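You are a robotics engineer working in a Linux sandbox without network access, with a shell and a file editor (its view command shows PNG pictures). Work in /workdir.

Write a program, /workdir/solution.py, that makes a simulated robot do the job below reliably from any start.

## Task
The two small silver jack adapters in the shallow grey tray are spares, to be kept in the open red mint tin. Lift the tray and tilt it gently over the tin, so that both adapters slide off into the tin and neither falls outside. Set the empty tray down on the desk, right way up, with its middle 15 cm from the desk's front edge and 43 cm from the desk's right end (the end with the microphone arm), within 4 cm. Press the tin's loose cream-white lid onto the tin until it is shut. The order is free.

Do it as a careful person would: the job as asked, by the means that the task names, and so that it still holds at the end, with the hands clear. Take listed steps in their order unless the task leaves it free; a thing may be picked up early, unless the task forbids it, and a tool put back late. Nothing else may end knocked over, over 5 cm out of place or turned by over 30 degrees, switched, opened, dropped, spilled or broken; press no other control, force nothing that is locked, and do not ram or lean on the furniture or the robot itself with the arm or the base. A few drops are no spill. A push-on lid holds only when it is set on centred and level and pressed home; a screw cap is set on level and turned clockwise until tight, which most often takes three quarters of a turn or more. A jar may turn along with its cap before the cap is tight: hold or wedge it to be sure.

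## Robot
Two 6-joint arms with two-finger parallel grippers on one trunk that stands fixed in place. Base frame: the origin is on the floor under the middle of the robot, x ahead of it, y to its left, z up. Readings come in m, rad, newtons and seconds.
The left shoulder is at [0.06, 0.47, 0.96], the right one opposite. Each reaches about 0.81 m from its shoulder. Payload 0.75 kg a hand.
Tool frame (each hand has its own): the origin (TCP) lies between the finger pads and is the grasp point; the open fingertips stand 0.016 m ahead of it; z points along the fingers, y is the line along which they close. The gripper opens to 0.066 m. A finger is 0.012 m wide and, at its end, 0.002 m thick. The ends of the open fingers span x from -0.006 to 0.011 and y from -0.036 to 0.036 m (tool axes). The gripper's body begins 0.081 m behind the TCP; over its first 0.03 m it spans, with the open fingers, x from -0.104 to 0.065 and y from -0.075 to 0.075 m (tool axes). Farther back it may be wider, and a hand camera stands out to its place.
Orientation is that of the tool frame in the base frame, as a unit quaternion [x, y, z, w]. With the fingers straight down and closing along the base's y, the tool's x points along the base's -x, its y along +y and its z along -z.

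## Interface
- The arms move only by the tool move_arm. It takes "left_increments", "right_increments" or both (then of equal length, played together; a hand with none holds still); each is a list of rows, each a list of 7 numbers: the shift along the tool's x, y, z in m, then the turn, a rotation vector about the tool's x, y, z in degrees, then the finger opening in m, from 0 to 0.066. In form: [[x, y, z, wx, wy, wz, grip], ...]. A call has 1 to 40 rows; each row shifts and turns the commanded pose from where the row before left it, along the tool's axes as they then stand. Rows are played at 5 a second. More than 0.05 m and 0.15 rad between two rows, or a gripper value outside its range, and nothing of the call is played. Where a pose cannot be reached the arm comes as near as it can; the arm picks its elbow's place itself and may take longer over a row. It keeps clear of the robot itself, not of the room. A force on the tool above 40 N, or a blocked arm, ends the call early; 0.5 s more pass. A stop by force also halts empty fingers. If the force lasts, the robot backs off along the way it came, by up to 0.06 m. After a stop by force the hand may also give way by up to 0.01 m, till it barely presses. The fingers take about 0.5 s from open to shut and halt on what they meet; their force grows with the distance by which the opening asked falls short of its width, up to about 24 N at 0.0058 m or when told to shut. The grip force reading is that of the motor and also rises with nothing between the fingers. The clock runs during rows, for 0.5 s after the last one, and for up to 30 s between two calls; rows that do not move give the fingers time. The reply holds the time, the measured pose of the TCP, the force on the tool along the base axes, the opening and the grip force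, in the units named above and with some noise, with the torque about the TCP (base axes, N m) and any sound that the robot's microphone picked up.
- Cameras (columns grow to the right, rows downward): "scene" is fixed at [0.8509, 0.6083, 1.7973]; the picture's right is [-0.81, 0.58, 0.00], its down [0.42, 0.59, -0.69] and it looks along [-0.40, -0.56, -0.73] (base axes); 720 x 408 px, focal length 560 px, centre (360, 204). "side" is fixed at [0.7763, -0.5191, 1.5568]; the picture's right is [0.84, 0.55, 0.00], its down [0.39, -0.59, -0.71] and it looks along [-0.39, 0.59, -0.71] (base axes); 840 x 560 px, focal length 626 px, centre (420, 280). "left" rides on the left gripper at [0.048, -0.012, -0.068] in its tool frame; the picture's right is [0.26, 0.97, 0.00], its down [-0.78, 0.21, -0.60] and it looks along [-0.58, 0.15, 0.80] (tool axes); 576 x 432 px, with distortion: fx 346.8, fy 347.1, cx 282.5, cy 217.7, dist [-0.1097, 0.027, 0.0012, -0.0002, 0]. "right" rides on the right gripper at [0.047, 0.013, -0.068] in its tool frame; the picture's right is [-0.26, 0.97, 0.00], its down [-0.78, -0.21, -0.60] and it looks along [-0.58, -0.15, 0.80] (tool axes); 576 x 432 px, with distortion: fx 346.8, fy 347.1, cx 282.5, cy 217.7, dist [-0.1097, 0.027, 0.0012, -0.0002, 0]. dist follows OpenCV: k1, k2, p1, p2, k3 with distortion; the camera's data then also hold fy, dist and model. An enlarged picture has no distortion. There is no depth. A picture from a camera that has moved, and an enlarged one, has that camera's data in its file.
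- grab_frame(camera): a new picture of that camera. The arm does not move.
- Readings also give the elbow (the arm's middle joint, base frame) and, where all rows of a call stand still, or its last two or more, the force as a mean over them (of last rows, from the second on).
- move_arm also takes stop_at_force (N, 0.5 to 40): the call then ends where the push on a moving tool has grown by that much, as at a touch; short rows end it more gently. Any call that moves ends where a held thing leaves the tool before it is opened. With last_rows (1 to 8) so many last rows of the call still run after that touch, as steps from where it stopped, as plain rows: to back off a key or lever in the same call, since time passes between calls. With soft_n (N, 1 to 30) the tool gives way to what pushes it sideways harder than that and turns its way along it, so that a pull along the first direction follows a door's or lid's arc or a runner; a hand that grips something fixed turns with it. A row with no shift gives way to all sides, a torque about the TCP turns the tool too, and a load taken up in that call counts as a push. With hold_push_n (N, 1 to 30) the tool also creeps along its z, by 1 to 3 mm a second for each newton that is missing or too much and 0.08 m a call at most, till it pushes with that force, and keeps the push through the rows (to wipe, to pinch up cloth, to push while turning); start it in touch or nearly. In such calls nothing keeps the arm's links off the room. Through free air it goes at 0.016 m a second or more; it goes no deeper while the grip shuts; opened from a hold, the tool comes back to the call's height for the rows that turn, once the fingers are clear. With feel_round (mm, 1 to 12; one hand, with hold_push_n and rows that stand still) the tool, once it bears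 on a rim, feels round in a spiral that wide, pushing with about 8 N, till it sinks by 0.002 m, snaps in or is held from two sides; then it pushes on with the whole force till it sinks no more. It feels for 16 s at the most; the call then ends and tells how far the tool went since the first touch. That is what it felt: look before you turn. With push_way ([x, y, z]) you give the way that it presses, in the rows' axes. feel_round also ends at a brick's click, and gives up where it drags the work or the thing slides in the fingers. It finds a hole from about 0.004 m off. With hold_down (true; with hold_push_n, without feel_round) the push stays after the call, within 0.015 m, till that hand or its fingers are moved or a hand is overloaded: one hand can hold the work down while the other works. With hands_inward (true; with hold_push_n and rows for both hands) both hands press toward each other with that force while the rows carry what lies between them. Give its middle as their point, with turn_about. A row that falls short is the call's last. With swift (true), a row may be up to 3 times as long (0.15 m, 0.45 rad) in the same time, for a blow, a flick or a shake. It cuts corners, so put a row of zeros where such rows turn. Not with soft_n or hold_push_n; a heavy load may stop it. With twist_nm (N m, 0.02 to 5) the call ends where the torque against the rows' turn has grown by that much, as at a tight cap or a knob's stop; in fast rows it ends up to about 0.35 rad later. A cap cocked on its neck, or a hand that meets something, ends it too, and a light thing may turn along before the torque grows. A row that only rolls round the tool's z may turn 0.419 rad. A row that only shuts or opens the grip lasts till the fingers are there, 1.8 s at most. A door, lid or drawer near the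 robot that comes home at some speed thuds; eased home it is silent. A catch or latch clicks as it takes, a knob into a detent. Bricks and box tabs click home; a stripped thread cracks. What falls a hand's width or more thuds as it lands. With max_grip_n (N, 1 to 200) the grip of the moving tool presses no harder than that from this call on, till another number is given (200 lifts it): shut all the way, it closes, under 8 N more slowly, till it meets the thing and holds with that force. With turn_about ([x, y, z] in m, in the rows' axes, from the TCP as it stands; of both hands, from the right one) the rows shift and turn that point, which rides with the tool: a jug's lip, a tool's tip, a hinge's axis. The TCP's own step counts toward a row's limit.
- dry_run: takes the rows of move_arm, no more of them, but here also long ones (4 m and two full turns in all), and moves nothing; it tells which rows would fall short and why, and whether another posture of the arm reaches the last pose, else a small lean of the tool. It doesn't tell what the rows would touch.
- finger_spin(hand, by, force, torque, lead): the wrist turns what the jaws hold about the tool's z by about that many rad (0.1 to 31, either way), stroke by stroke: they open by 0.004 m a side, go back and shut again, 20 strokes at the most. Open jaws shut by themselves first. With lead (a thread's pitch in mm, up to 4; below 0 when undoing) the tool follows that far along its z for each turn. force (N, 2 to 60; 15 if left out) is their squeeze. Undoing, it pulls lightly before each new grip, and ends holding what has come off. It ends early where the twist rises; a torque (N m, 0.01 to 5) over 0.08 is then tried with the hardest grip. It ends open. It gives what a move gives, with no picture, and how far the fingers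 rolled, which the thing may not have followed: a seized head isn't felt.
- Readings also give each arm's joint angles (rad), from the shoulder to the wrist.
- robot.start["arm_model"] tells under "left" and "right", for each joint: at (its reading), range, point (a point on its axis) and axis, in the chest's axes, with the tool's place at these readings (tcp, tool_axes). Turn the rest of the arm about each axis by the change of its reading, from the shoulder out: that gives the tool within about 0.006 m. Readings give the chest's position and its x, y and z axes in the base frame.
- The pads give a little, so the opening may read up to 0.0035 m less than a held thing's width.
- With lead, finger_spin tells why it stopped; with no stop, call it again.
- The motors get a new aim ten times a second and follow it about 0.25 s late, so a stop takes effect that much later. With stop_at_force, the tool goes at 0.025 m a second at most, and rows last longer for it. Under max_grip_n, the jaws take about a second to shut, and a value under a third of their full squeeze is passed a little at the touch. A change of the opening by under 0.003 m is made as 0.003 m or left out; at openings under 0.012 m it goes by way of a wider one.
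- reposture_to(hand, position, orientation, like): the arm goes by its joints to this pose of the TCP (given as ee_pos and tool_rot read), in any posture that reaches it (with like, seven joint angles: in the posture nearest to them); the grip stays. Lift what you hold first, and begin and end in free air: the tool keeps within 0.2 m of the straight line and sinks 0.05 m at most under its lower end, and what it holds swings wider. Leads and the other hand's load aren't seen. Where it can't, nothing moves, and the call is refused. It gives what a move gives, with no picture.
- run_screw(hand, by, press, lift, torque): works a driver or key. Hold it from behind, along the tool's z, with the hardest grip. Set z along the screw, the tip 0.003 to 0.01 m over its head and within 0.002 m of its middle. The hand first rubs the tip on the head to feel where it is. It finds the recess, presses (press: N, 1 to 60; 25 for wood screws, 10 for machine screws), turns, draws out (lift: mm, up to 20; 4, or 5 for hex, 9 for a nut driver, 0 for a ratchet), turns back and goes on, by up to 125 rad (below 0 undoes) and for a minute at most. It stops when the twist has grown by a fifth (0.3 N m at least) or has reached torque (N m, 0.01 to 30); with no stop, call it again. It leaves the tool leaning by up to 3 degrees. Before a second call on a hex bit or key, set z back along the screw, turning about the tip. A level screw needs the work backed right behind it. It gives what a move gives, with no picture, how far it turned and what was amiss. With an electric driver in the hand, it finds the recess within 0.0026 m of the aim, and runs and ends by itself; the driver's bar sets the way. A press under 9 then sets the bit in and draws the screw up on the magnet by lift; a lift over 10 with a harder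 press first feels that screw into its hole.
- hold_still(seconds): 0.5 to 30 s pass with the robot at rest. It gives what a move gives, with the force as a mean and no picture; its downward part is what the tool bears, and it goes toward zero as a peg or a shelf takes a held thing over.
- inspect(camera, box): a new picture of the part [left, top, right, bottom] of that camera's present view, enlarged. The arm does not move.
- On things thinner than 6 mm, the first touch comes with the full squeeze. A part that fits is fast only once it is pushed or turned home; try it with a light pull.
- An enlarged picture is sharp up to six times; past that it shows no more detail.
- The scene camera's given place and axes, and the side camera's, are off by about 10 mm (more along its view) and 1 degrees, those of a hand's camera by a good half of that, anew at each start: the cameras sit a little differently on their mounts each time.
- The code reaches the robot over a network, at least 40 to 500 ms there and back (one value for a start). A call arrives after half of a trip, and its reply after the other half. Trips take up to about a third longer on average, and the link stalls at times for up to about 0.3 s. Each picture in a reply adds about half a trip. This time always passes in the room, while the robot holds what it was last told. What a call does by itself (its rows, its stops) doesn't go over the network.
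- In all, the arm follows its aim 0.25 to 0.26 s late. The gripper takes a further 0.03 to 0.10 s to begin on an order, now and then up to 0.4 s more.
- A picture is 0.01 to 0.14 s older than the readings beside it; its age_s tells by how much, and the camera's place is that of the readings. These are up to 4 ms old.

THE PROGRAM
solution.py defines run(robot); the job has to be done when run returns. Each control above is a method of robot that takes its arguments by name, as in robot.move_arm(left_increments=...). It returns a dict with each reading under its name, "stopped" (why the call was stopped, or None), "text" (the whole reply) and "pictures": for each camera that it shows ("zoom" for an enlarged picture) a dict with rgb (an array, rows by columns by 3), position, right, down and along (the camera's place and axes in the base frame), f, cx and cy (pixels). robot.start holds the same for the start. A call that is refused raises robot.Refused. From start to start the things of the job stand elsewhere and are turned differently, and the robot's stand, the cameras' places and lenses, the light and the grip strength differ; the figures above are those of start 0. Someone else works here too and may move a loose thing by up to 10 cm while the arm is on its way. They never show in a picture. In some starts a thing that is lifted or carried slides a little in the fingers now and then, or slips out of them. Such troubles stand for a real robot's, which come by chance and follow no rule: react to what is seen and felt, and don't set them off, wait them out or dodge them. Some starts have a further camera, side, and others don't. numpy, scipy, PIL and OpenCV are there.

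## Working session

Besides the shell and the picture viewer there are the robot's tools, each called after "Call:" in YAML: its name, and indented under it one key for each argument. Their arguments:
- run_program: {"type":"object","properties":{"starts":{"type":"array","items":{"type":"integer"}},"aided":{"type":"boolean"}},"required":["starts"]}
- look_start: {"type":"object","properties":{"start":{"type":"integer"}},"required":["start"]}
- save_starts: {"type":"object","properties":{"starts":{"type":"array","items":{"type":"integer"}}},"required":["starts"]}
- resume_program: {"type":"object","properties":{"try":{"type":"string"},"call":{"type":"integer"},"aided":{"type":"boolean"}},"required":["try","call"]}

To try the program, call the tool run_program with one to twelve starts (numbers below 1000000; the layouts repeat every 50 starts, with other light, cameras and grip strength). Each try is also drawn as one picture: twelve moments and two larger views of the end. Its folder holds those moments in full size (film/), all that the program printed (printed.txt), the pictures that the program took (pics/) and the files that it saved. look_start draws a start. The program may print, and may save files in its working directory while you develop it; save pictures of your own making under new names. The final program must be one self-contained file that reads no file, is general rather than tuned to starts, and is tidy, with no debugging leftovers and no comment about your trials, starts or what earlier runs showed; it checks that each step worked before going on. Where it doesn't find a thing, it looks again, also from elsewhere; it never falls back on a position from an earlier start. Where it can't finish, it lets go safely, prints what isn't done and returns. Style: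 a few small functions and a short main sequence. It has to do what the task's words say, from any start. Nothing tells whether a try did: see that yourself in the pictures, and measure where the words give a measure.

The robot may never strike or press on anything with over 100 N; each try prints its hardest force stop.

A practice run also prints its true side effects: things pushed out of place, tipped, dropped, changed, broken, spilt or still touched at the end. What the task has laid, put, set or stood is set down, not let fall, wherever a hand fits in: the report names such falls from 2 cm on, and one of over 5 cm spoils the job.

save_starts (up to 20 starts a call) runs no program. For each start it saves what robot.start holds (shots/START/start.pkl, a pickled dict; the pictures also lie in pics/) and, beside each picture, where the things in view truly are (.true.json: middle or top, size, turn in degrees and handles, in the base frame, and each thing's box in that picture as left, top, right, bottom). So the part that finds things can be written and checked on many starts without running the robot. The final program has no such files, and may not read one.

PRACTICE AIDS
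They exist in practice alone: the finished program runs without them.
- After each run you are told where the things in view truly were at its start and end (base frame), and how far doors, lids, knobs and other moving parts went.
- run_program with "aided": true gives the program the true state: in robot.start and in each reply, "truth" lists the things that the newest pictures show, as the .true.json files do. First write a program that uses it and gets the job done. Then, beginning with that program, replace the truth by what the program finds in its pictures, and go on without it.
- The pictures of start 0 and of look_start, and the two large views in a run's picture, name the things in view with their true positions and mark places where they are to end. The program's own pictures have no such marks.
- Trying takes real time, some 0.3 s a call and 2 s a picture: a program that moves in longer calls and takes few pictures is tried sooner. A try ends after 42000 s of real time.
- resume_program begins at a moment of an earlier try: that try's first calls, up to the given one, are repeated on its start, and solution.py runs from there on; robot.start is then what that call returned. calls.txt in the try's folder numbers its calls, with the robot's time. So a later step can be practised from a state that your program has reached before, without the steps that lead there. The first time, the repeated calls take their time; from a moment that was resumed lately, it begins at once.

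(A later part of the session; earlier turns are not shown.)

Call:
run_program:
  starts: [39,25,18,20,0,38]
  aided: true

```text
start 39: the program ran to its end; ended at 235 s after 212 calls; force stops 0; side effects: blank tray tipped; blank tray is still touched; picture: runs/037_start39/film.png
truly, at the start (base frame, m): badge blank tray middle [0.4, -0.13, 0.807], turned -90.0 degrees; mint tin middle [0.392, 0.032, 0.835], turned 87.0 degrees; jack adapter middle [0.4, -0.146, 0.809], turned -90.0 degrees; jack adapter middle [0.409, -0.121, 0.809], turned -90.0 degrees; studio desk top [0.42, 0.04, 0.8], turned -90.0 degrees; microphone boom middle [0.422, -0.286, 1.223], turned to 45.0 degrees (shut -5.0, open 45.0); mint tin lid middle [0.4, 0.15, 0.806], turned -90.0 degrees; gate pedal footswitch middle [0.566, -0.142, 0.847], slid to -0.0 (shut 0.0, open 0.004); headphones middle [0.421, 0.394, 0.842], turned -70.0 degrees; preamp power switch middle [0.632, -0.24, 0.911], turned to 38.0 degrees (shut 0.0, open 38.0); chorus pedal footswitch middle [0.596, -0.067, 0.847], slid to -0.0 (shut 0.0, open 0.004); pick box lid middle [0.62, 0.015, 0.849], turned -78.0 degrees
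truly, at the end (base frame, m): badge blank tray middle [0.423, 0.005, 0.932], turned -91.0 degrees; mint tin middle [0.431, 0.0, 0.835], turned 88.0 degrees; jack adapter middle [0.434, 0.007, 0.808], turned 53.0 degrees; jack adapter middle [0.417, 0.018, 0.827], turned -69.0 degrees; studio desk top [0.42, 0.04, 0.8], turned -90.0 degrees; gate pedal footswitch middle [0.566, -0.142, 0.847], slid to -0.0 (shut 0.0, open 0.004); chorus pedal footswitch middle [0.596, -0.067, 0.847], slid to -0.0 (shut 0.0, open 0.004); mint tin lid middle [0.4, 0.15, 0.806], turned -90.0 degrees; gate pedal middle [0.6, -0.145, 0.82], turned -95.0 degrees; pick box lid middle [0.62, 0.015, 0.849], turned -78.0 degrees; chorus pedal middle [0.63, -0.065, 0.82], turned -86.0 degrees; gate pedal level knob middle [0.635, -0.133, 0.848], turned to 108.0 degrees (shut 0.0, open 270.0); pick box middle [0.62, 0.015, 0.823], turned -78.0 degrees; gate pedal depth knob middle [0.633, -0.163, 0.848], turned to 108.0 degrees (shut 0.0, open 270.0); chorus pedal level knob middle [0.663, -0.048, 0.848], turned to 108.0 degrees (shut 0.0, open 270.0); chorus pedal depth knob middle [0.665, -0.078, 0.848], turned to 108.0 degrees (shut 0.0, open 270.0)
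truly, parts that move: microphone boom turns from -5 (shut) to 45 (open) degrees: 45 at the start, 45 to 45 on the way, 45 at the end; gate pedal footswitch slides from 0 (shut) to 4 (open) mm: -0 at the start, -0 to -0 on the way, -0 at the end; preamp power switch turns from 0 (shut) to 38 (open) degrees: 38 at the start, 38 to 38 on the way, 38 at the end; chorus pedal footswitch slides from 0 (shut) to 4 (open) mm: -0 at the start, -0 to -0 on the way, -0 at the end; microphone arm turns from -20 (shut) to 80 (open) degrees: -20 at the start, -20 to -20 on the way, -20 at the end; function key slides from 0 (shut) to 2 (open) mm: -0 at the start, -0 to -0 on the way, -0 at the end; space bar slides from 0 (shut) to 2 (open) mm: -0 at the start, -0 to -0 on the way, -0 at the end; right alt key slides from 0 (shut) to 2 (open) mm: -0 at the start, -0 to -0 on the way, -0 at the end

start 25: the program ran to its end; ended at 316 s after 231 calls; force stops 0; side effects: blank tray tipped; red tin was pushed out of place; blank tray is still touched; picture: runs/037_start25/film.png
truly, at the start (base frame, m): badge blank tray middle [0.5, -0.18, 0.807], turned -90.0 degrees; mint tin middle [0.598, 0.013, 0.835], turned 69.0 degrees; jack adapter middle [0.5, -0.196, 0.809], turned -90.0 degrees; jack adapter middle [0.509, -0.171, 0.809], turned -90.0 degrees; studio desk top [0.52, -0.01, 0.8], turned -90.0 degrees; microphone boom middle [0.522, -0.336, 1.223], turned to 45.0 degrees (shut -5.0, open 45.0); mint tin lid middle [0.5, 0.1, 0.806], turned -90.0 degrees; headphones middle [0.521, 0.345, 0.842], turned -70.0 degrees
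truly, at the end (base frame, m): badge blank tray middle [0.429, 0.003, 0.93], turned -88.0 degrees; mint tin middle [0.434, 0.001, 0.835], turned 91.0 degrees; jack adapter middle [0.452, 0.008, 0.809], turned 90.0 degrees; jack adapter middle [0.42, 0.002, 0.808], turned 83.0 degrees; studio desk top [0.52, -0.01, 0.8], turned -90.0 degrees; mint tin lid middle [0.5, 0.1, 0.806], turned -90.0 degrees; gate pedal footswitch middle [0.666, -0.192, 0.847], slid to -0.0 (shut 0.0, open 0.004); chorus pedal footswitch middle [0.696, -0.117, 0.847], slid to -0.0 (shut 0.0, open 0.004); computer keyboard middle [0.409, 0.07, 0.667], turned -90.0 degrees; headphones middle [0.521, 0.345, 0.842], turned -70.0 degrees; pick box lid middle [0.72, -0.035, 0.849], turned -78.0 degrees; pick box middle [0.72, -0.035, 0.823], turned -78.0 degrees; gate pedal middle [0.7, -0.195, 0.82], turned -95.0 degrees; chorus pedal middle [0.73, -0.115, 0.82], turned -86.0 degrees; keyboard tray middle [0.6, -0.012, 0.649], slid to 0.0 (shut 0.0, open 0.26); gate pedal level knob middle [0.735, -0.183, 0.848], turned to 108.0 degrees (shut 0.0, open 270.0)
truly, parts that move: microphone boom turns from -5 (shut) to 45 (open) degrees: 45 at the start, 45 to 45 on the way, 45 at the end; left alt key slides from 0 (shut) to 2 (open) mm: -0 at the start, -0 to -0 on the way, -0 at the end; left control key slides from 0 (shut) to 2 (open) mm: -0 at the start, -0 to -0 on the way, -0 at the end; function key slides from 0 (shut) to 2 (open) mm: -0 at the start, -0 to -0 on the way, -0 at the end; space bar slides from 0 (shut) to 2 (open) mm: -0 at the start, -0 to -0 on the way, -0 at the end; comma key slides from 0 (shut) to 2 (open) mm: -0 at the start, -0 to -0 on the way, -0 at the end;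 full stop key slides from 0 (shut) to 2 (open) mm: -0 at the start, -0 to -0 on the way, -0 at the end; right alt key slides from 0 (shut) to 2 (open) mm: -0 at the start, -0 to -0 on the way, -0 at the end
Trouble: the tin is not seen where it should be.

start 18: the program ran to its end; ended at 251 s after 211 calls; force stops 0; side effects: blank tray tipped; blank tray is still touched; picture: runs/037_start18/film.png
truly, at the start (base frame, m): badge blank tray middle [0.5, -0.13, 0.807], turned -90.0 degrees; mint tin middle [0.422, 0.06, 0.835], turned 8.0 degrees; jack adapter middle [0.5, -0.146, 0.809], turned -90.0 degrees; jack adapter middle [0.509, -0.121, 0.809], turned -90.0 degrees; studio desk top [0.52, 0.04, 0.8], turned -90.0 degrees; microphone boom middle [0.522, -0.286, 1.223], turned to 45.0 degrees (shut -5.0, open 45.0); mint tin lid middle [0.5, 0.15, 0.806], turned -90.0 degrees
truly, at the end (base frame, m): badge blank tray middle [0.428, 0.019, 0.931], turned -98.0 degrees; mint tin middle [0.432, 0.003, 0.835], turned -100.0 degrees; jack adapter middle [0.417, 0.008, 0.808], turned 83.0 degrees; jack adapter middle [0.443, 0.024, 0.826], turned -175.0 degrees; studio desk top [0.52, 0.04, 0.8], turned -90.0 degrees; mint tin lid middle [0.5, 0.15, 0.806], turned -90.0 degrees; right arrow key middle [0.367, -0.041, 0.678], slid to -0.0 (shut 0.0, open 0.002); down arrow key middle [0.367, -0.022, 0.678], slid to -0.0 (shut 0.0, open 0.002); left arrow key middle [0.367, -0.002, 0.678], slid to -0.0 (shut 0.0, open 0.002); right control key middle [0.367, 0.054, 0.678], slid to -0.0 (shut 0.0, open 0.002); right alt key middle [0.367, 0.084, 0.678], slid to -0.0 (shut 0.0, open 0.002); gate pedal footswitch middle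 [0.666, -0.142, 0.847], slid to -0.0 (shut 0.0, open 0.004); chorus pedal footswitch middle [0.696, -0.067, 0.847], slid to -0.0 (shut 0.0, open 0.004); computer keyboard middle [0.409, 0.12, 0.667], turned -90.0 degrees; space bar middle [0.367, 0.16, 0.678], slid to -0.0 (shut 0.0, open 0.002); gate pedal middle [0.7, -0.145, 0.82], turned -95.0 degrees
truly, parts that move: microphone boom turns from -5 (shut) to 45 (open) degrees: 45 at the start, 45 to 45 on the way, 45 at the end; microphone arm turns from -20 (shut) to 80 (open) degrees: -20 at the start, -20 to -20 on the way, -20 at the end; function key slides from 0 (shut) to 2 (open) mm: -0 at the start, -0 to -0 on the way, -0 at the end; space bar slides from 0 (shut) to 2 (open) mm: -0 at the start, -0 to -0 on the way, -0 at the end; left alt key slides from 0 (shut) to 2 (open) mm: -0 at the start, -0 to -0 on the way, -0 at the end; left control key slides from 0 (shut) to 2 (open) mm: -0 at the start, -0 to -0 on the way, -0 at the end; right alt key slides from 0 (shut) to 2 (open) mm: -0 at the start, -0 to -0 on the way, -0 at the end; right control key slides from 0 (shut) to 2 (open) mm: -0 at the start, -0 to -0 on the way, -0 at the end

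start 20: the program ran to its end; ended at 255 s after 212 calls; force stops 0; side effects: blank tray tipped; blank tray is still touched; picture: runs/037_start20/film.png
truly, at the start (base frame, m): badge blank tray middle [0.4, -0.08, 0.807], turned -90.0 degrees; mint tin middle [0.358, 0.068, 0.835], turned -51.0 degrees; jack adapter middle [0.4, -0.096, 0.809], turned -90.0 degrees; jack adapter middle [0.409, -0.071, 0.809], turned -90.0 degrees; studio desk top [0.42, 0.09, 0.8], turned -90.0 degrees; microphone boom middle [0.422, -0.236, 1.223], turned to 45.0 degrees (shut -5.0, open 45.0); mint tin lid middle [0.4, 0.2, 0.806], turned -90.0 degrees; gate pedal footswitch middle [0.566, -0.092, 0.847], slid to -0.0 (shut 0.0, open 0.004); preamp power switch middle [0.632, -0.19, 0.911], turned to 38.0 degrees (shut 0.0, open 38.0); headphones middle [0.421, 0.444, 0.842], turned -70.0 degrees; chorus pedal footswitch middle [0.596, -0.017, 0.847], slid to -0.0 (shut 0.0, open 0.004)
truly, at the end (base frame, m): badge blank tray middle [0.423, 0.007, 0.929], turned -92.0 degrees; mint tin middle [0.429, 0.001, 0.835], turned -95.0 degrees; jack adapter middle [0.444, -0.007, 0.809], turned 78.0 degrees; jack adapter middle [0.414, 0.017, 0.826], turned -96.0 degrees; studio desk top [0.42, 0.09, 0.8], turned -90.0 degrees; gate pedal footswitch middle [0.566, -0.092, 0.847], slid to -0.0 (shut 0.0, open 0.004); mint tin lid middle [0.4, 0.2, 0.806], turned -90.0 degrees; chorus pedal footswitch middle [0.596, -0.017, 0.847], slid to -0.0 (shut 0.0, open 0.004); gate pedal middle [0.6, -0.095, 0.82], turned -95.0 degrees; gate pedal level knob middle [0.635, -0.083, 0.848], turned to 108.0 degrees (shut 0.0, open 270.0); gate pedal depth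 knob middle [0.633, -0.113, 0.848], turned to 108.0 degrees (shut 0.0, open 270.0); chorus pedal middle [0.63, -0.015, 0.82], turned -86.0 degrees; preamp power switch middle [0.632, -0.19, 0.911], turned to 38.0 degrees (shut 0.0, open 38.0); pick box lid middle [0.62, 0.065, 0.849], turned -78.0 degrees; pick box middle [0.62, 0.065, 0.823], turned -78.0 degrees; compressor power switch middle [0.632, -0.19, 0.835], turned to -0.0 degrees (shut 0.0, open 38.0)
truly, parts that move: microphone boom turns from -5 (shut) to 45 (open) degrees: 45 at the start, 45 to 45 on the way, 45 at the end; gate pedal footswitch slides from 0 (shut) to 4 (open) mm: -0 at the start, -0 to -0 on the way, -0 at the end; preamp power switch turns from 0 (shut) to 38 (open) degrees: 38 at the start, 38 to 38 on the way, 38 at the end; chorus pedal footswitch slides from 0 (shut) to 4 (open) mm: -0 at the start, -0 to -0 on the way, -0 at the end; microphone arm turns from -20 (shut) to 80 (open) degrees: -20 at the start, -20 to -20 on the way, -20 at the end; space bar slides from 0 (shut) to 2 (open) mm: -0 at the start, -0 to -0 on the way, -0 at the end; function key slides from 0 (shut) to 2 (open) mm: -0 at the start, -0 to -0 on the way, -0 at the end; right alt key slides from 0 (shut) to 2 (open) mm: -0 at the start, -0 to -0 on the way, -0 at the end

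start 0: the program ran to its end; ended at 370 s after 259 calls; force stops 0; side effects: blank tray tipped; red tin was pushed out of place; blank tray is still touched; picture: runs/037_start0/film.png
truly, at the start (base frame, m): badge blank tray middle [0.5, -0.18, 0.807], turned -90.0 degrees; mint tin middle [0.623, 0.044, 0.835], turned 93.0 degrees; jack adapter middle [0.5, -0.196, 0.809], turned -90.0 degrees; jack adapter middle [0.509, -0.171, 0.809], turned -90.0 degrees; studio desk top [0.52, -0.01, 0.8], turned -90.0 degrees; microphone boom middle [0.522, -0.336, 1.223], turned to 45.0 degrees (shut -5.0, open 45.0); mint tin lid middle [0.5, 0.1, 0.806], turned -90.0 degrees; headphones middle [0.521, 0.344, 0.842], turned -70.0 degrees
truly, at the end (base frame, m): badge blank tray middle [0.417, -0.005, 0.931], turned -93.0 degrees; mint tin middle [0.425, -0.009, 0.835], turned 85.0 degrees; jack adapter middle [0.407, -0.013, 0.808], turned 85.0 degrees; jack adapter middle [0.428, -0.011, 0.808], turned 116.0 degrees; studio desk top [0.52, -0.01, 0.8], turned -90.0 degrees; mint tin lid middle [0.5, 0.1, 0.806], turned -90.0 degrees; computer keyboard middle [0.409, 0.07, 0.667], turned -90.0 degrees; gate pedal footswitch middle [0.666, -0.192, 0.847], slid to -0.0 (shut 0.0, open 0.004); chorus pedal footswitch middle [0.696, -0.118, 0.847], slid to -0.0 (shut 0.0, open 0.004); headphones middle [0.521, 0.344, 0.842], turned -70.0 degrees; pick box lid middle [0.72, -0.035, 0.849], turned -78.0 degrees; gate pedal middle [0.7, -0.195, 0.82], turned -95.0 degrees; pick box middle [0.72, -0.035, 0.823], turned -78.0 degrees; keyboard tray middle [0.6, -0.013, 0.649], slid to 0.0 (shut 0.0, open 0.26); chorus pedal middle [0.73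, -0.115, 0.82], turned -86.0 degrees; gate pedal level knob middle [0.735, -0.183, 0.848], turned to 108.0 degrees (shut 0.0, open 270.0)
truly, parts that move: microphone boom turns from -5 (shut) to 45 (open) degrees: 45 at the start, 45 to 45 on the way, 45 at the end; right arrow key slides from 0 (shut) to 2 (open) mm: -0 at the start, -0 to -0 on the way, -0 at the end; left alt key slides from 0 (shut) to 2 (open) mm: -0 at the start, -0 to -0 on the way, -0 at the end; function key slides from 0 (shut) to 2 (open) mm: -0 at the start, -0 to -0 on the way, -0 at the end; left control key slides from 0 (shut) to 2 (open) mm: -0 at the start, -0 to -0 on the way, -0 at the end; space bar slides from 0 (shut) to 2 (open) mm: -0 at the start, -0 to -0 on the way, -0 at the end; full stop key slides from 0 (shut) to 2 (open) mm: -0 at the start, -0 to -0 on the way, -0 at the end; right alt key slides from 0 (shut) to 2 (open) mm: -0 at the start, -0 to -0 on the way, -0 at the end
Trouble: the left hand has missed its grasp.
Trouble: the left hand has missed its grasp.

start 38: the program ran to its end; ended at 263 s after 232 calls; force stops 0; side effects: blank tray tipped; blank tray is still touched; picture: runs/037_start38/film.png
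truly, at the start (base frame, m): badge blank tray middle [0.4, -0.13, 0.807], turned -90.0 degrees; mint tin middle [0.547, 0.079, 0.835], turned -82.0 degrees; jack adapter middle [0.4, -0.146, 0.809], turned -90.0 degrees; jack adapter middle [0.409, -0.121, 0.809], turned -90.0 degrees; studio desk top [0.42, 0.04, 0.8], turned -90.0 degrees; microphone boom middle [0.422, -0.286, 1.223], turned to 45.0 degrees (shut -5.0, open 45.0); mint tin lid middle [0.4, 0.15, 0.806], turned -90.0 degrees; gate pedal footswitch middle [0.566, -0.142, 0.847], slid to -0.0 (shut 0.0, open 0.004); headphones middle [0.421, 0.394, 0.842], turned -70.0 degrees; chorus pedal footswitch middle [0.596, -0.067, 0.847], slid to -0.0 (shut 0.0, open 0.004); preamp power switch middle [0.632, -0.24, 0.911], turned to 38.0 degrees (shut 0.0, open 38.0)
truly, at the end (base frame, m): badge blank tray middle [0.426, 0.003, 0.93], turned -91.0 degrees; mint tin middle [0.434, -0.004, 0.835], turned -88.0 degrees; jack adapter middle [0.442, 0.002, 0.808], turned 107.0 degrees; jack adapter middle [0.417, -0.008, 0.808], turned 92.0 degrees; studio desk top [0.42, 0.04, 0.8], turned -90.0 degrees; gate pedal footswitch middle [0.566, -0.142, 0.847], slid to -0.0 (shut 0.0, open 0.004); chorus pedal footswitch middle [0.596, -0.067, 0.847], slid to -0.0 (shut 0.0, open 0.004); mint tin lid middle [0.4, 0.15, 0.806], turned -90.0 degrees; gate pedal middle [0.6, -0.145, 0.82], turned -95.0 degrees; pick box lid middle [0.62, 0.015, 0.849], turned -78.0 degrees; chorus pedal middle [0.63, -0.065, 0.82], turned -86.0 degrees; gate pedal level knob middle [0.635, -0.133, 0.848], turned to 108.0 degrees (shut 0.0, open 270.0); pick box middle [0.62, 0.015, 0.823], turned -78.0 degrees; gate pedal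 depth knob middle [0.633, -0.163, 0.848], turned to 108.0 degrees (shut 0.0, open 270.0); chorus pedal level knob middle [0.663, -0.048, 0.848], turned to 108.0 degrees (shut 0.0, open 270.0); chorus pedal depth knob middle [0.665, -0.078, 0.848], turned to 108.0 degrees (shut 0.0, open 270.0)
truly, parts that move: microphone boom turns from -5 (shut) to 45 (open) degrees: 45 at the start, 45 to 45 on the way, 45 at the end; gate pedal footswitch slides from 0 (shut) to 4 (open) mm: -0 at the start, -0 to -0 on the way, -0 at the end; chorus pedal footswitch slides from 0 (shut) to 4 (open) mm: -0 at the start, -0 to -0 on the way, -0 at the end; preamp power switch turns from 0 (shut) to 38 (open) degrees: 38 at the start, 38 to 38 on the way, 38 at the end; microphone arm turns from -20 (shut) to 80 (open) degrees: -20 at the start, -20 to -20 on the way, -20 at the end; function key slides from 0 (shut) to 2 (open) mm: -0 at the start, -0 to -0 on the way, -0 at the end; space bar slides from 0 (shut) to 2 (open) mm: -0 at the start, -0 to -0 on the way, -0 at the end; left alt key slides from 0 (shut) to 2 (open) mm: -0 at the start, -0 to -0 on the way, -0 at the end
Trouble: the tin is not seen where it should be.
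```

```bash
cd /workdir; ls; ls src; wc -l src/*; cat mk.sh; cat src/a_geometry.py
```

```text
cal.pkl
core.py
dev.py
ed.py
exp1.py
exp2.py
exp3.py
exp4.py
kin.py
kin0.py
lay.py
lib.py
libdev.py
marks.pkl
mk.sh
moves.txt
pick.py
pics
poursim.py
runs
scan.py
sheet.py
shots
show.py
showlog.py
solution.py
src
src_v1
src_v2
start0
t1.py
t10.py
t11.py
t12.py
t13.py
t14.py
t15.py
t16.py
t17.py
t18.py
t19.py
t2.py
t20.py
t21.py
t22.py
t23.py
t24.py
t25.py
t26.py
t27.py
t28.py
t29.py
t3.py
t30.py
t31.py
t32.py
t33.py
t34.py
t35.py
t36.py
t37.py
t38.py
t38b.py
t39.py
t4.py
t40.py
t41.py
t42.py
t43.py
t44.py
t5.py
t6.py
t7.py
t8.py
t9.py
tab.py
v
vis.py
a_geometry.py
b_vision.py
c_arm.py
d_steps.py
dev.py
e_job.py
exp10.py
exp11.py
exp12.py
exp5.py
exp6.py
exp7.py
exp8.py
exp9.py
log.py
   97 src/a_geometry.py
  247 src/b_vision.py
  221 src/c_arm.py
  141 src/d_steps.py
   31 src/dev.py
  327 src/e_job.py
   14 src/exp10.py
   12 src/exp11.py
   38 src/exp12.py
   13 src/exp5.py
   10 src/exp6.py
   27 src/exp7.py
   28 src/exp8.py
   16 src/exp9.py
   74 src/log.py
 1296 total
#!/bin/bash
cd /workdir; cat src/[a-z]_*.py > lib.py
if [ -n "$1" ]; then cat lib.py src/dev.py src/$1.py > solution.py; else cp lib.py solution.py; fi
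cat lib.py src/dev.py > libdev.py
python3 -c "import solution"
"""Pour two jack adapters from a tray into a tin, set the tray down and shut the tin.

Poses are 4 x 4 matrices in the base frame, lengths are in metres and angles in degrees.
A thing's frame lies in the middle of its underside, with x along its length.
"""
from collections import namedtuple
from contextlib import suppress
from itertools import product

import cv2
import numpy as np
from numpy.linalg import inv, norm
from scipy.ndimage import gaussian_filter1d
from scipy.spatial.distance import cdist
from scipy.spatial.transform import Rotation


class Trouble(Exception):
    """A step did not work."""


# ---------------------------------------------------------------- poses

def frame(rotation=np.eye(3), position=(0, 0, 0)):
    T = np.eye(4)
    T[:3, :3], T[:3, 3] = rotation, position
    return T


def shift(x=0.0, y=0.0, z=0.0):
    return frame(position=(x, y, z))


def turn(axis, degrees):
    i, j = {'x': (1, 2), 'y': (2, 0), 'z': (0, 1)}[axis]
    c, s, T = np.cos(np.radians(degrees)), np.sin(np.radians(degrees)), np.eye(4)
    T[i, i], T[i, j], T[j, i], T[j, j] = c, -s, s, c
    return T


def twist(vector):
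    """The pose of a shift and a rotation vector (rad), given as six numbers."""
    return frame(Rotation.from_rotvec(vector[3:]).as_matrix(), vector[:3])


def apply(T, points):
    return np.asarray(points) @ T[:3, :3].T + T[:3, 3]


def rotation_vector(T):
    return Rotation.from_matrix(T[:3, :3]).as_rotvec()


def heading(T):
    return np.degrees(np.arctan2(T[1, 0], T[0, 0]))


def tilt(T):
    return np.degrees(np.arccos(min(T[2, 2], 1)))


def level(T):
    return shift(*T[:3, 3]) @ turn('z', heading(T))


def apart(A, B):
    return norm((A - B)[:2, 3])


def facing(T, like):
    """T or T turned by half a turn, whichever heads more like the other pose."""
    return T if T[:2, 0] @ like[:2, 0] >= 0 else T @ turn('z', 180)


def hand(x, y, z, yaw=0, lean=0):
    """A tool pose with the fingers down, their tips leaning toward the heading yaw."""
    return shift(x, y, z) @ turn('z', yaw) @ turn('y', 180 - lean)


def pinch(x, y, z, yaw, lean):
    """Like hand, for the point between the pads' ends."""
    return hand(x, y, z, yaw, lean) @ shift(z=-0.012)


def hover(T):
    """The tool pose from which a grasp is begun and to which the hand withdraws."""
    return shift(z=0.035) @ T @ shift(z=-0.02)


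def between(A, B, stride):
    """Poses from A (left out) to B, at most a stride apart; a radian counts as 0.22 m."""
    way, swing = (B - A)[:3, 3], rotation_vector(inv(A) @ B)
    count = int(max(norm(way), 0.22 * norm(swing)) / stride) + 1
    return [shift(*way * t) @ A @ twist(np.r_[0, 0, 0, swing * t])
            for t in np.arange(1, count + 1) / count]
```

```bash
cd /workdir; cat src/b_vision.py
```

```text
# ---------------------------------------------------------------- seeing

def redness(r, g, b):
    return (r - 1.6 * g + 0.6 * np.minimum(b, g)) / (r + 25)


def greyness(r, g, b):
    return (np.minimum(r, b) + 1) / (np.maximum(r, b) + 15)


def whiteness(r, g, b):
    return b / 255


def woodiness(r, g, b):
    return (r - b) / 255


def darkness(r, g, b):
    return -np.log(r + 40)


def ring(length, width, radius, z):
    """The corner points of a level rectangle with rounded corners."""
    angles = np.radians([a + 90 * k for k in range(4) for a in (0, 30, 60, 90)])
    corners = np.repeat([[1, 1], [-1, 1], [-1, -1], [1, -1]], 4, 0)
    middles = corners * [length / 2 - radius, width / 2 - radius]
    return np.c_[middles + radius * np.c_[np.cos(angles), np.sin(angles)], np.full(16, z)]


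# A shape stands out by a colour measure along the silhouette of one of its hulls. The tray has
# four, since its long and its short outer walls may each be lit or dark.
Shape = namedtuple('Shape', 'name length width height colour hulls')
TIN = Shape('tin', 0.065, 0.05, 0.07, redness,
            [np.r_[ring(0.065, 0.05, 0.003, 0), ring(0.065, 0.05, 0.003, 0.07)]])
LID = Shape('lid', 0.068, 0.053, 0.012, whiteness, [ring(0.068, 0.053, 0.003, 0.012)])
TRAY = Shape('tray', 0.15, 0.1, 0.014, greyness,
             [np.r_[ring(0.15, 0.1, 0.005, 0.014), ring(length, width, 0.005, 0)]
              for length, width in product((0.15, 0.1), (0.1, 0.05))])
TILTED_TRAY = TRAY._replace(hulls=TRAY.hulls[:1])
TRAY_WALL, TRAY_FLOOR, TIN_WALL = 0.0025, 0.0035, 0.002


class Picture:
    """A camera's picture with its lens and its pose."""

    def __init__(self, data):
        self.rgb = cv2.GaussianBlur(data['rgb'].astype(np.float32), (0, 0), 0.7)
        axes = np.array([data['right'], data['down'], data['along']]).T
        self.pose = frame(Rotation.from_matrix(axes).as_matrix(), data['position'])
        self.focal = np.array([data['f'], data.get('fy', data['f'])])
        self.centre = np.array([data['cx'], data['cy']]) - 0.5
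        self.distortion = data.get('dist', np.zeros(5))

    def colour(self, measure):
        return measure(*cv2.split(self.rgb)).astype(np.float32)

    def project(self, points):
        x, y, z = np.moveaxis(apply(inv(self.pose), points), -1, 0)
        x, y = np.clip([x, y] / np.maximum(z, 1e-6), -1.5, 1.5)
        k1, k2, p1, p2, _ = self.distortion
        r = x * x + y * y
        gain = 1 + k1 * r + k2 * r * r + 2 * (p1 * y + p2 * x)
        return np.stack([x * gain + p2 * r, y * gain + p1 * r], -1) * self.focal + self.centre

    def scale(self, T):
        """Pixels per metre at a pose."""
        return self.focal[0] / max((inv(self.pose) @ T)[2, 3], 0.05)


def sample(image, pixels):
    """The image's values at a grid of pixels; NaN outside the image."""
    return cv2.remap(image, pixels.astype(np.float32), None, cv2.INTER_LINEAR,
                     borderValue=(np.nan,) * 3)


def overhead(picture, measure, plane, xs, ys):
    """A colour measure as seen from above on a plane, with a row for each x."""
    grid = np.stack([*np.meshgrid(xs, ys, indexing='ij'), np.zeros((len(xs), len(ys)))], -1)
    return sample(picture.colour(measure), picture.project(apply(plane, grid)))


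def silhouette(picture, hull, T):
    """The edges that bound a hull in the picture, as pairs of points in its own frame."""
    pixels = picture.project(apply(T, hull)).astype(np.float32)
    order = cv2.convexHull(pixels, returnPoints=False).ravel()
    return list(zip(hull[order], hull[np.roll(order, -1)]))


def tray_edges(picture, T):
    """Where the tray's bright rim and its foot may stand out."""
    foot, outer, inner = (silhouette(picture, hull, T) for hull in (
        TRAY.hulls[0], ring(0.15, 0.1, 0.005, 0.014), ring(0.145, 0.095, 0.003, 0.014)))
    return [(a, b) for a, b in foot if a[2] + b[2] == 0] + outer + [(b, a) for a, b in inner]


def trace(picture, edges, T, spacing):
    """Points along the edges and the outward normal of each in the picture."""
    points, ways = [], []
    for a, b in edges:
        count = round(norm(b - a) / spacing)
        points += [a + (b - a) * (k + 0.5) / count for k in range(count)]
        ways += [b - a] * count
    points, ways = np.array(points), np.array(ways)
    way = picture.project(apply(T, points + 0.01 * ways)) - picture.project(apply(T, points))
    return points, way[:, ::-1] * [1, -1] / (norm(way, axis=1, keepdims=True) + 1e-9)


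def search(picture, image, edges, T, span, spacing):
    """For several depths: the best contrast across the edges within the span, and its pose."""
    steps = np.linspace(-span, span, 17)
    points, normals = trace(picture, edges, T, spacing)
    normals = normals * max(0.1 * span * picture.scale(T), 2)
    for depth in np.linspace(-1.2 * span, 1.2 * span, 7):
        shifts = np.array(list(product(steps, steps, [depth]))) @ picture.pose[:3, :3].T
        pixels = picture.project(apply(T, points) + shifts[:, None])
        contrast = sample(image, pixels - normals) - sample(image, pixels + normals)
        scores = np.clip(np.nan_to_num(contrast), -0.2, 0.2).mean(1)
        yield scores.max(), shift(*shifts[scores.argmax()]) @ T


def nearest_edges(image, pixels, normals, reach):
    """Where the image falls most steeply along each normal, and how far to trust that."""
    steps = np.arange(-reach - 3, reach + 3.1, 0.5)
    profiles = sample(image, pixels[:, None] + steps[:, None] * normals[:, None])
    slopes = np.nan_to_num(-2 * gaussian_filter1d(profiles, 1.5, order=1, mode='nearest'))
    k = 6 + np.argmax(slopes[:, 6:-6] * (1 - 0.4 * (steps[6:-6] / reach) ** 2), 1)
    a, b, c = (slopes[np.arange(len(k)), k + i] for i in (-1, 0, 1))
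    offsets = steps[k] + np.clip(0.25 * (a - c) / np.minimum(a - 2 * b + c, -1e-9), -0.5, 0.5)
    return pixels + offsets[:, None] * normals, (b > 0.015) * np.clip(b / 0.05, 0, 1)


def refine(picture, image, edges_at, T, spacing, leeway, reaches=(12, 8, 5, 3, 3)):
    """Fit a pose to the image's edges. Returns it and the share of edge points that agree."""
    prior, x = np.diag(np.array(leeway) ** -2.0), np.zeros(6)
    for reach in reaches:
        points, normals = trace(picture, edges_at(T @ twist(x)), T @ twist(x), spacing)
        pixels = picture.project(apply(T @ twist(x), points))
        found, trust = nearest_edges(image, pixels, normals, reach)

        def misfit(x):
            return ((picture.project(apply(T @ twist(x), points)) - found) * normals).sum(1)

        for _ in range(4):
            r = misfit(x)
            J = np.array([(misfit(x + 1e-5 * e) - r) / 1e-5 for e in np.eye(6)])
            weighted = J * trust / (1 + (4 * r / reach) ** 2) ** 2 / (reach / 2) ** 2
            x = x - np.linalg.solve(weighted @ J.T + prior, weighted @ r + prior @ x)
    return T @ twist(x), np.mean(trust / (1 + (misfit(x) / 1.5) ** 4))


def fit(picture, shape, guess, span=0.02, turns=(0,), axis='z', sway=0.08):
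    """The pose of a shape near a guess, and the share of its outline that is seen there."""
    image, spacing = picture.colour(shape.colour), shape.length / 12
    leeway, fits = (0.03, 0.03, 0.03, sway, sway, sway), []
    for hull in shape.hulls:
        starts = [start for T in (guess @ turn(axis, angle) for angle in turns)
                  for start in search(picture, image, silhouette(picture, hull, T), T, span, spacing)]
        fits += [refine(picture, image, lambda T: silhouette(picture, hull, T), T, spacing / 4, leeway)
                 for _, T in sorted(starts, key=lambda start: -start[0])[:4 + 3 * len(turns[:4])]]
    if shape is TRAY:
        image = picture.colour(whiteness)
        fits = [refine(picture, image, lambda T: tray_edges(picture, T), T, spacing / 4, leeway, (5, 3, 3))
                for T, _ in fits]
    return max(fits, key=lambda result: result[1])


def spot(picture, shape, near, radius):
    """The likeliest pose of a shape that stands in the plane of near, within a radius of it."""
    cell, hull = 0.003, shape.hulls[0]
    steps, height = np.arange(-radius - 0.1, radius + 0.1, cell), hull[:, 2].mean()
    plane = shift(*near[:3, 3]) @ shift(z=height)
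    image = overhead(picture, shape.colour, plane, steps, steps)
    unseen = np.isnan(image) | (np.hypot(steps[:, None], steps) > radius)
    image = np.nan_to_num(image, nan=np.nanmedian(np.r_[image.ravel(), 0]))
    ray, grid, best = (plane - picture.pose)[:3, 3], np.mgrid[-40:41, -40:41], (-np.inf, near)
    for angle in range(0, 180, 10):
        corners = apply(turn('z', angle), hull) - np.outer(hull[:, 2] - height, ray / ray[2])
        outline = cv2.convexHull(np.int32(corners[:, 1::-1] / cell + 40.5))
        inside = cv2.fillConvexPoly(np.zeros((81, 81)), outline, 1)
        rim = cv2.dilate(inside, np.ones((9, 9))) - inside
        x, y = np.tensordot(turn('z', -angle)[:2, :2] / [[shape.length], [shape.width]], grid, 1)
        masks = [inside] + [rim * (a > np.abs(b)) for a, b in ((x, y), (-x, y), (y, x), (-y, x))]
        middle, *sides = (cv2.filter2D(image, -1, mask / mask.sum()) for mask in masks)
        score = np.where(unseen, -np.inf, 2 * middle - np.mean(sides, 0) - np.max(sides, 0))
        i, j = np.unravel_index(score.argmax(), score.shape)
        if score[i, j] > best[0]:
            best = score[i, j], shift(*near[:3, 3]) @ shift(steps[i], steps[j]) @ turn('z', angle)
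    return facing(best[1], near)


def desk_corner(picture, tray):
    """The desk's front right corner, x pointing away, seen in the plane that the tray lies on."""
    plane = tray @ turn('z', -heading(tray))
    xs, ys = np.arange(-0.35, 0.3, 0.002), np.arange(-0.75, 0.1, 0.002)
    views = {angle: overhead(picture, lambda r, g, b: g, plane @ turn('z', angle), xs, ys)
             for angle in np.arange(-9, 9.1, 0.5)}
    wood = overhead(picture, woodiness, plane, xs, ys) > 0.2
    fronts, ends = [], []
    for angle, view in views.items():
        rise = np.nan_to_num((view[4:] - view[:-4]) * wood[4:])[:, ys > -0.35].mean(1)
        fronts.append((rise.max(), angle, xs[2 + rise.argmax()]))
    front_rise, front_angle, x = max(fronts)
    for angle, view in views.items():
        rise = np.nan_to_num(view[:, 6:] - view[:, :-6])[np.abs(xs - x - 0.15) < 0.08].mean(0)
        rise *= (ys[3:-3] < -0.2) * (abs(angle - front_angle) <= 2)
        ends.append((rise.max(), ys[3 + rise.argmax()]))
    end_rise, y = max(ends)
    if min(front_rise, end_rise) < 20:
        raise Trouble('the edges of the desk are not seen')
    return plane @ turn('z', front_angle) @ shift(x, y - 0.008)  # the end is seen a little short


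def adapters_along(picture, tray):
    """The x of the adapter toward the tray's -y and of the other one; None if it is empty."""
    xs, ys = np.arange(-0.066, 0.066, 0.001), np.arange(-0.046, 0.046, 0.001)
    image = np.nan_to_num(overhead(picture, darkness, tray @ shift(z=0.008), xs, ys))
    lines = np.uint8(cv2.morphologyEx(image, cv2.MORPH_TOPHAT, np.ones((9, 9))) > 0.13)
    blob = cv2.morphologyEx(lines, cv2.MORPH_CLOSE, np.ones((9, 9)), borderValue=0)
    blob = cv2.morphologyEx(blob, cv2.MORPH_OPEN, np.ones((5, 5)), borderValue=0)
    x = xs[np.nonzero(blob.T)[1]]
    return [half.mean() for half in np.array_split(x, 2)] if len(x) > 80 else None


def dark_rings(picture, tin):
    """How many dark rings of adapters are seen on the tin's floor; each shows two or three."""
    xs, ys = np.arange(-0.03, 0.03, 0.0005), np.arange(-0.022, 0.022, 0.0005)
    image = overhead(picture, lambda r, g, b: -np.log(b + 40), tin @ shift(z=0.008), xs, ys)
    lines = cv2.morphologyEx(np.nan_to_num(image), cv2.MORPH_TOPHAT, np.ones((5, 1))) > 0.2
    lines = cv2.morphologyEx(np.uint8(lines), cv2.MORPH_OPEN, np.ones((1, 3)))
    return cv2.connectedComponents(cv2.dilate(lines, np.ones((3, 3))))[0] - 1


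def red_unchanged(before, after):
    """The share of a picture's red pixels that are about as bright in a later one."""
    change = np.log((after.rgb[..., 0] + 10) / (before.rgb[..., 0] + 10))
    return np.mean(np.abs(change[before.colour(redness) > 0.3]) < 0.3)


def finger_edges(opening):
    """The edges of both fingers' ends that a hand's camera sees, in the tool frame."""
    corners = np.array([[10.7, 9.3, -1.1], [6.2, 1.9, 18.9], [6.2, -0.1, 18.9],
                        [-3.4, -0.1, 18.9], [-10.8, 1.9, -1.1]]) / 1000 + [0, opening / 2, 0]
    edges = [(corners[i + 1], corners[i]) for i in (0, 2, 3)]
    return edges + [(b * [1, -1, 1], a * [1, -1, 1]) for a, b in edges]
```

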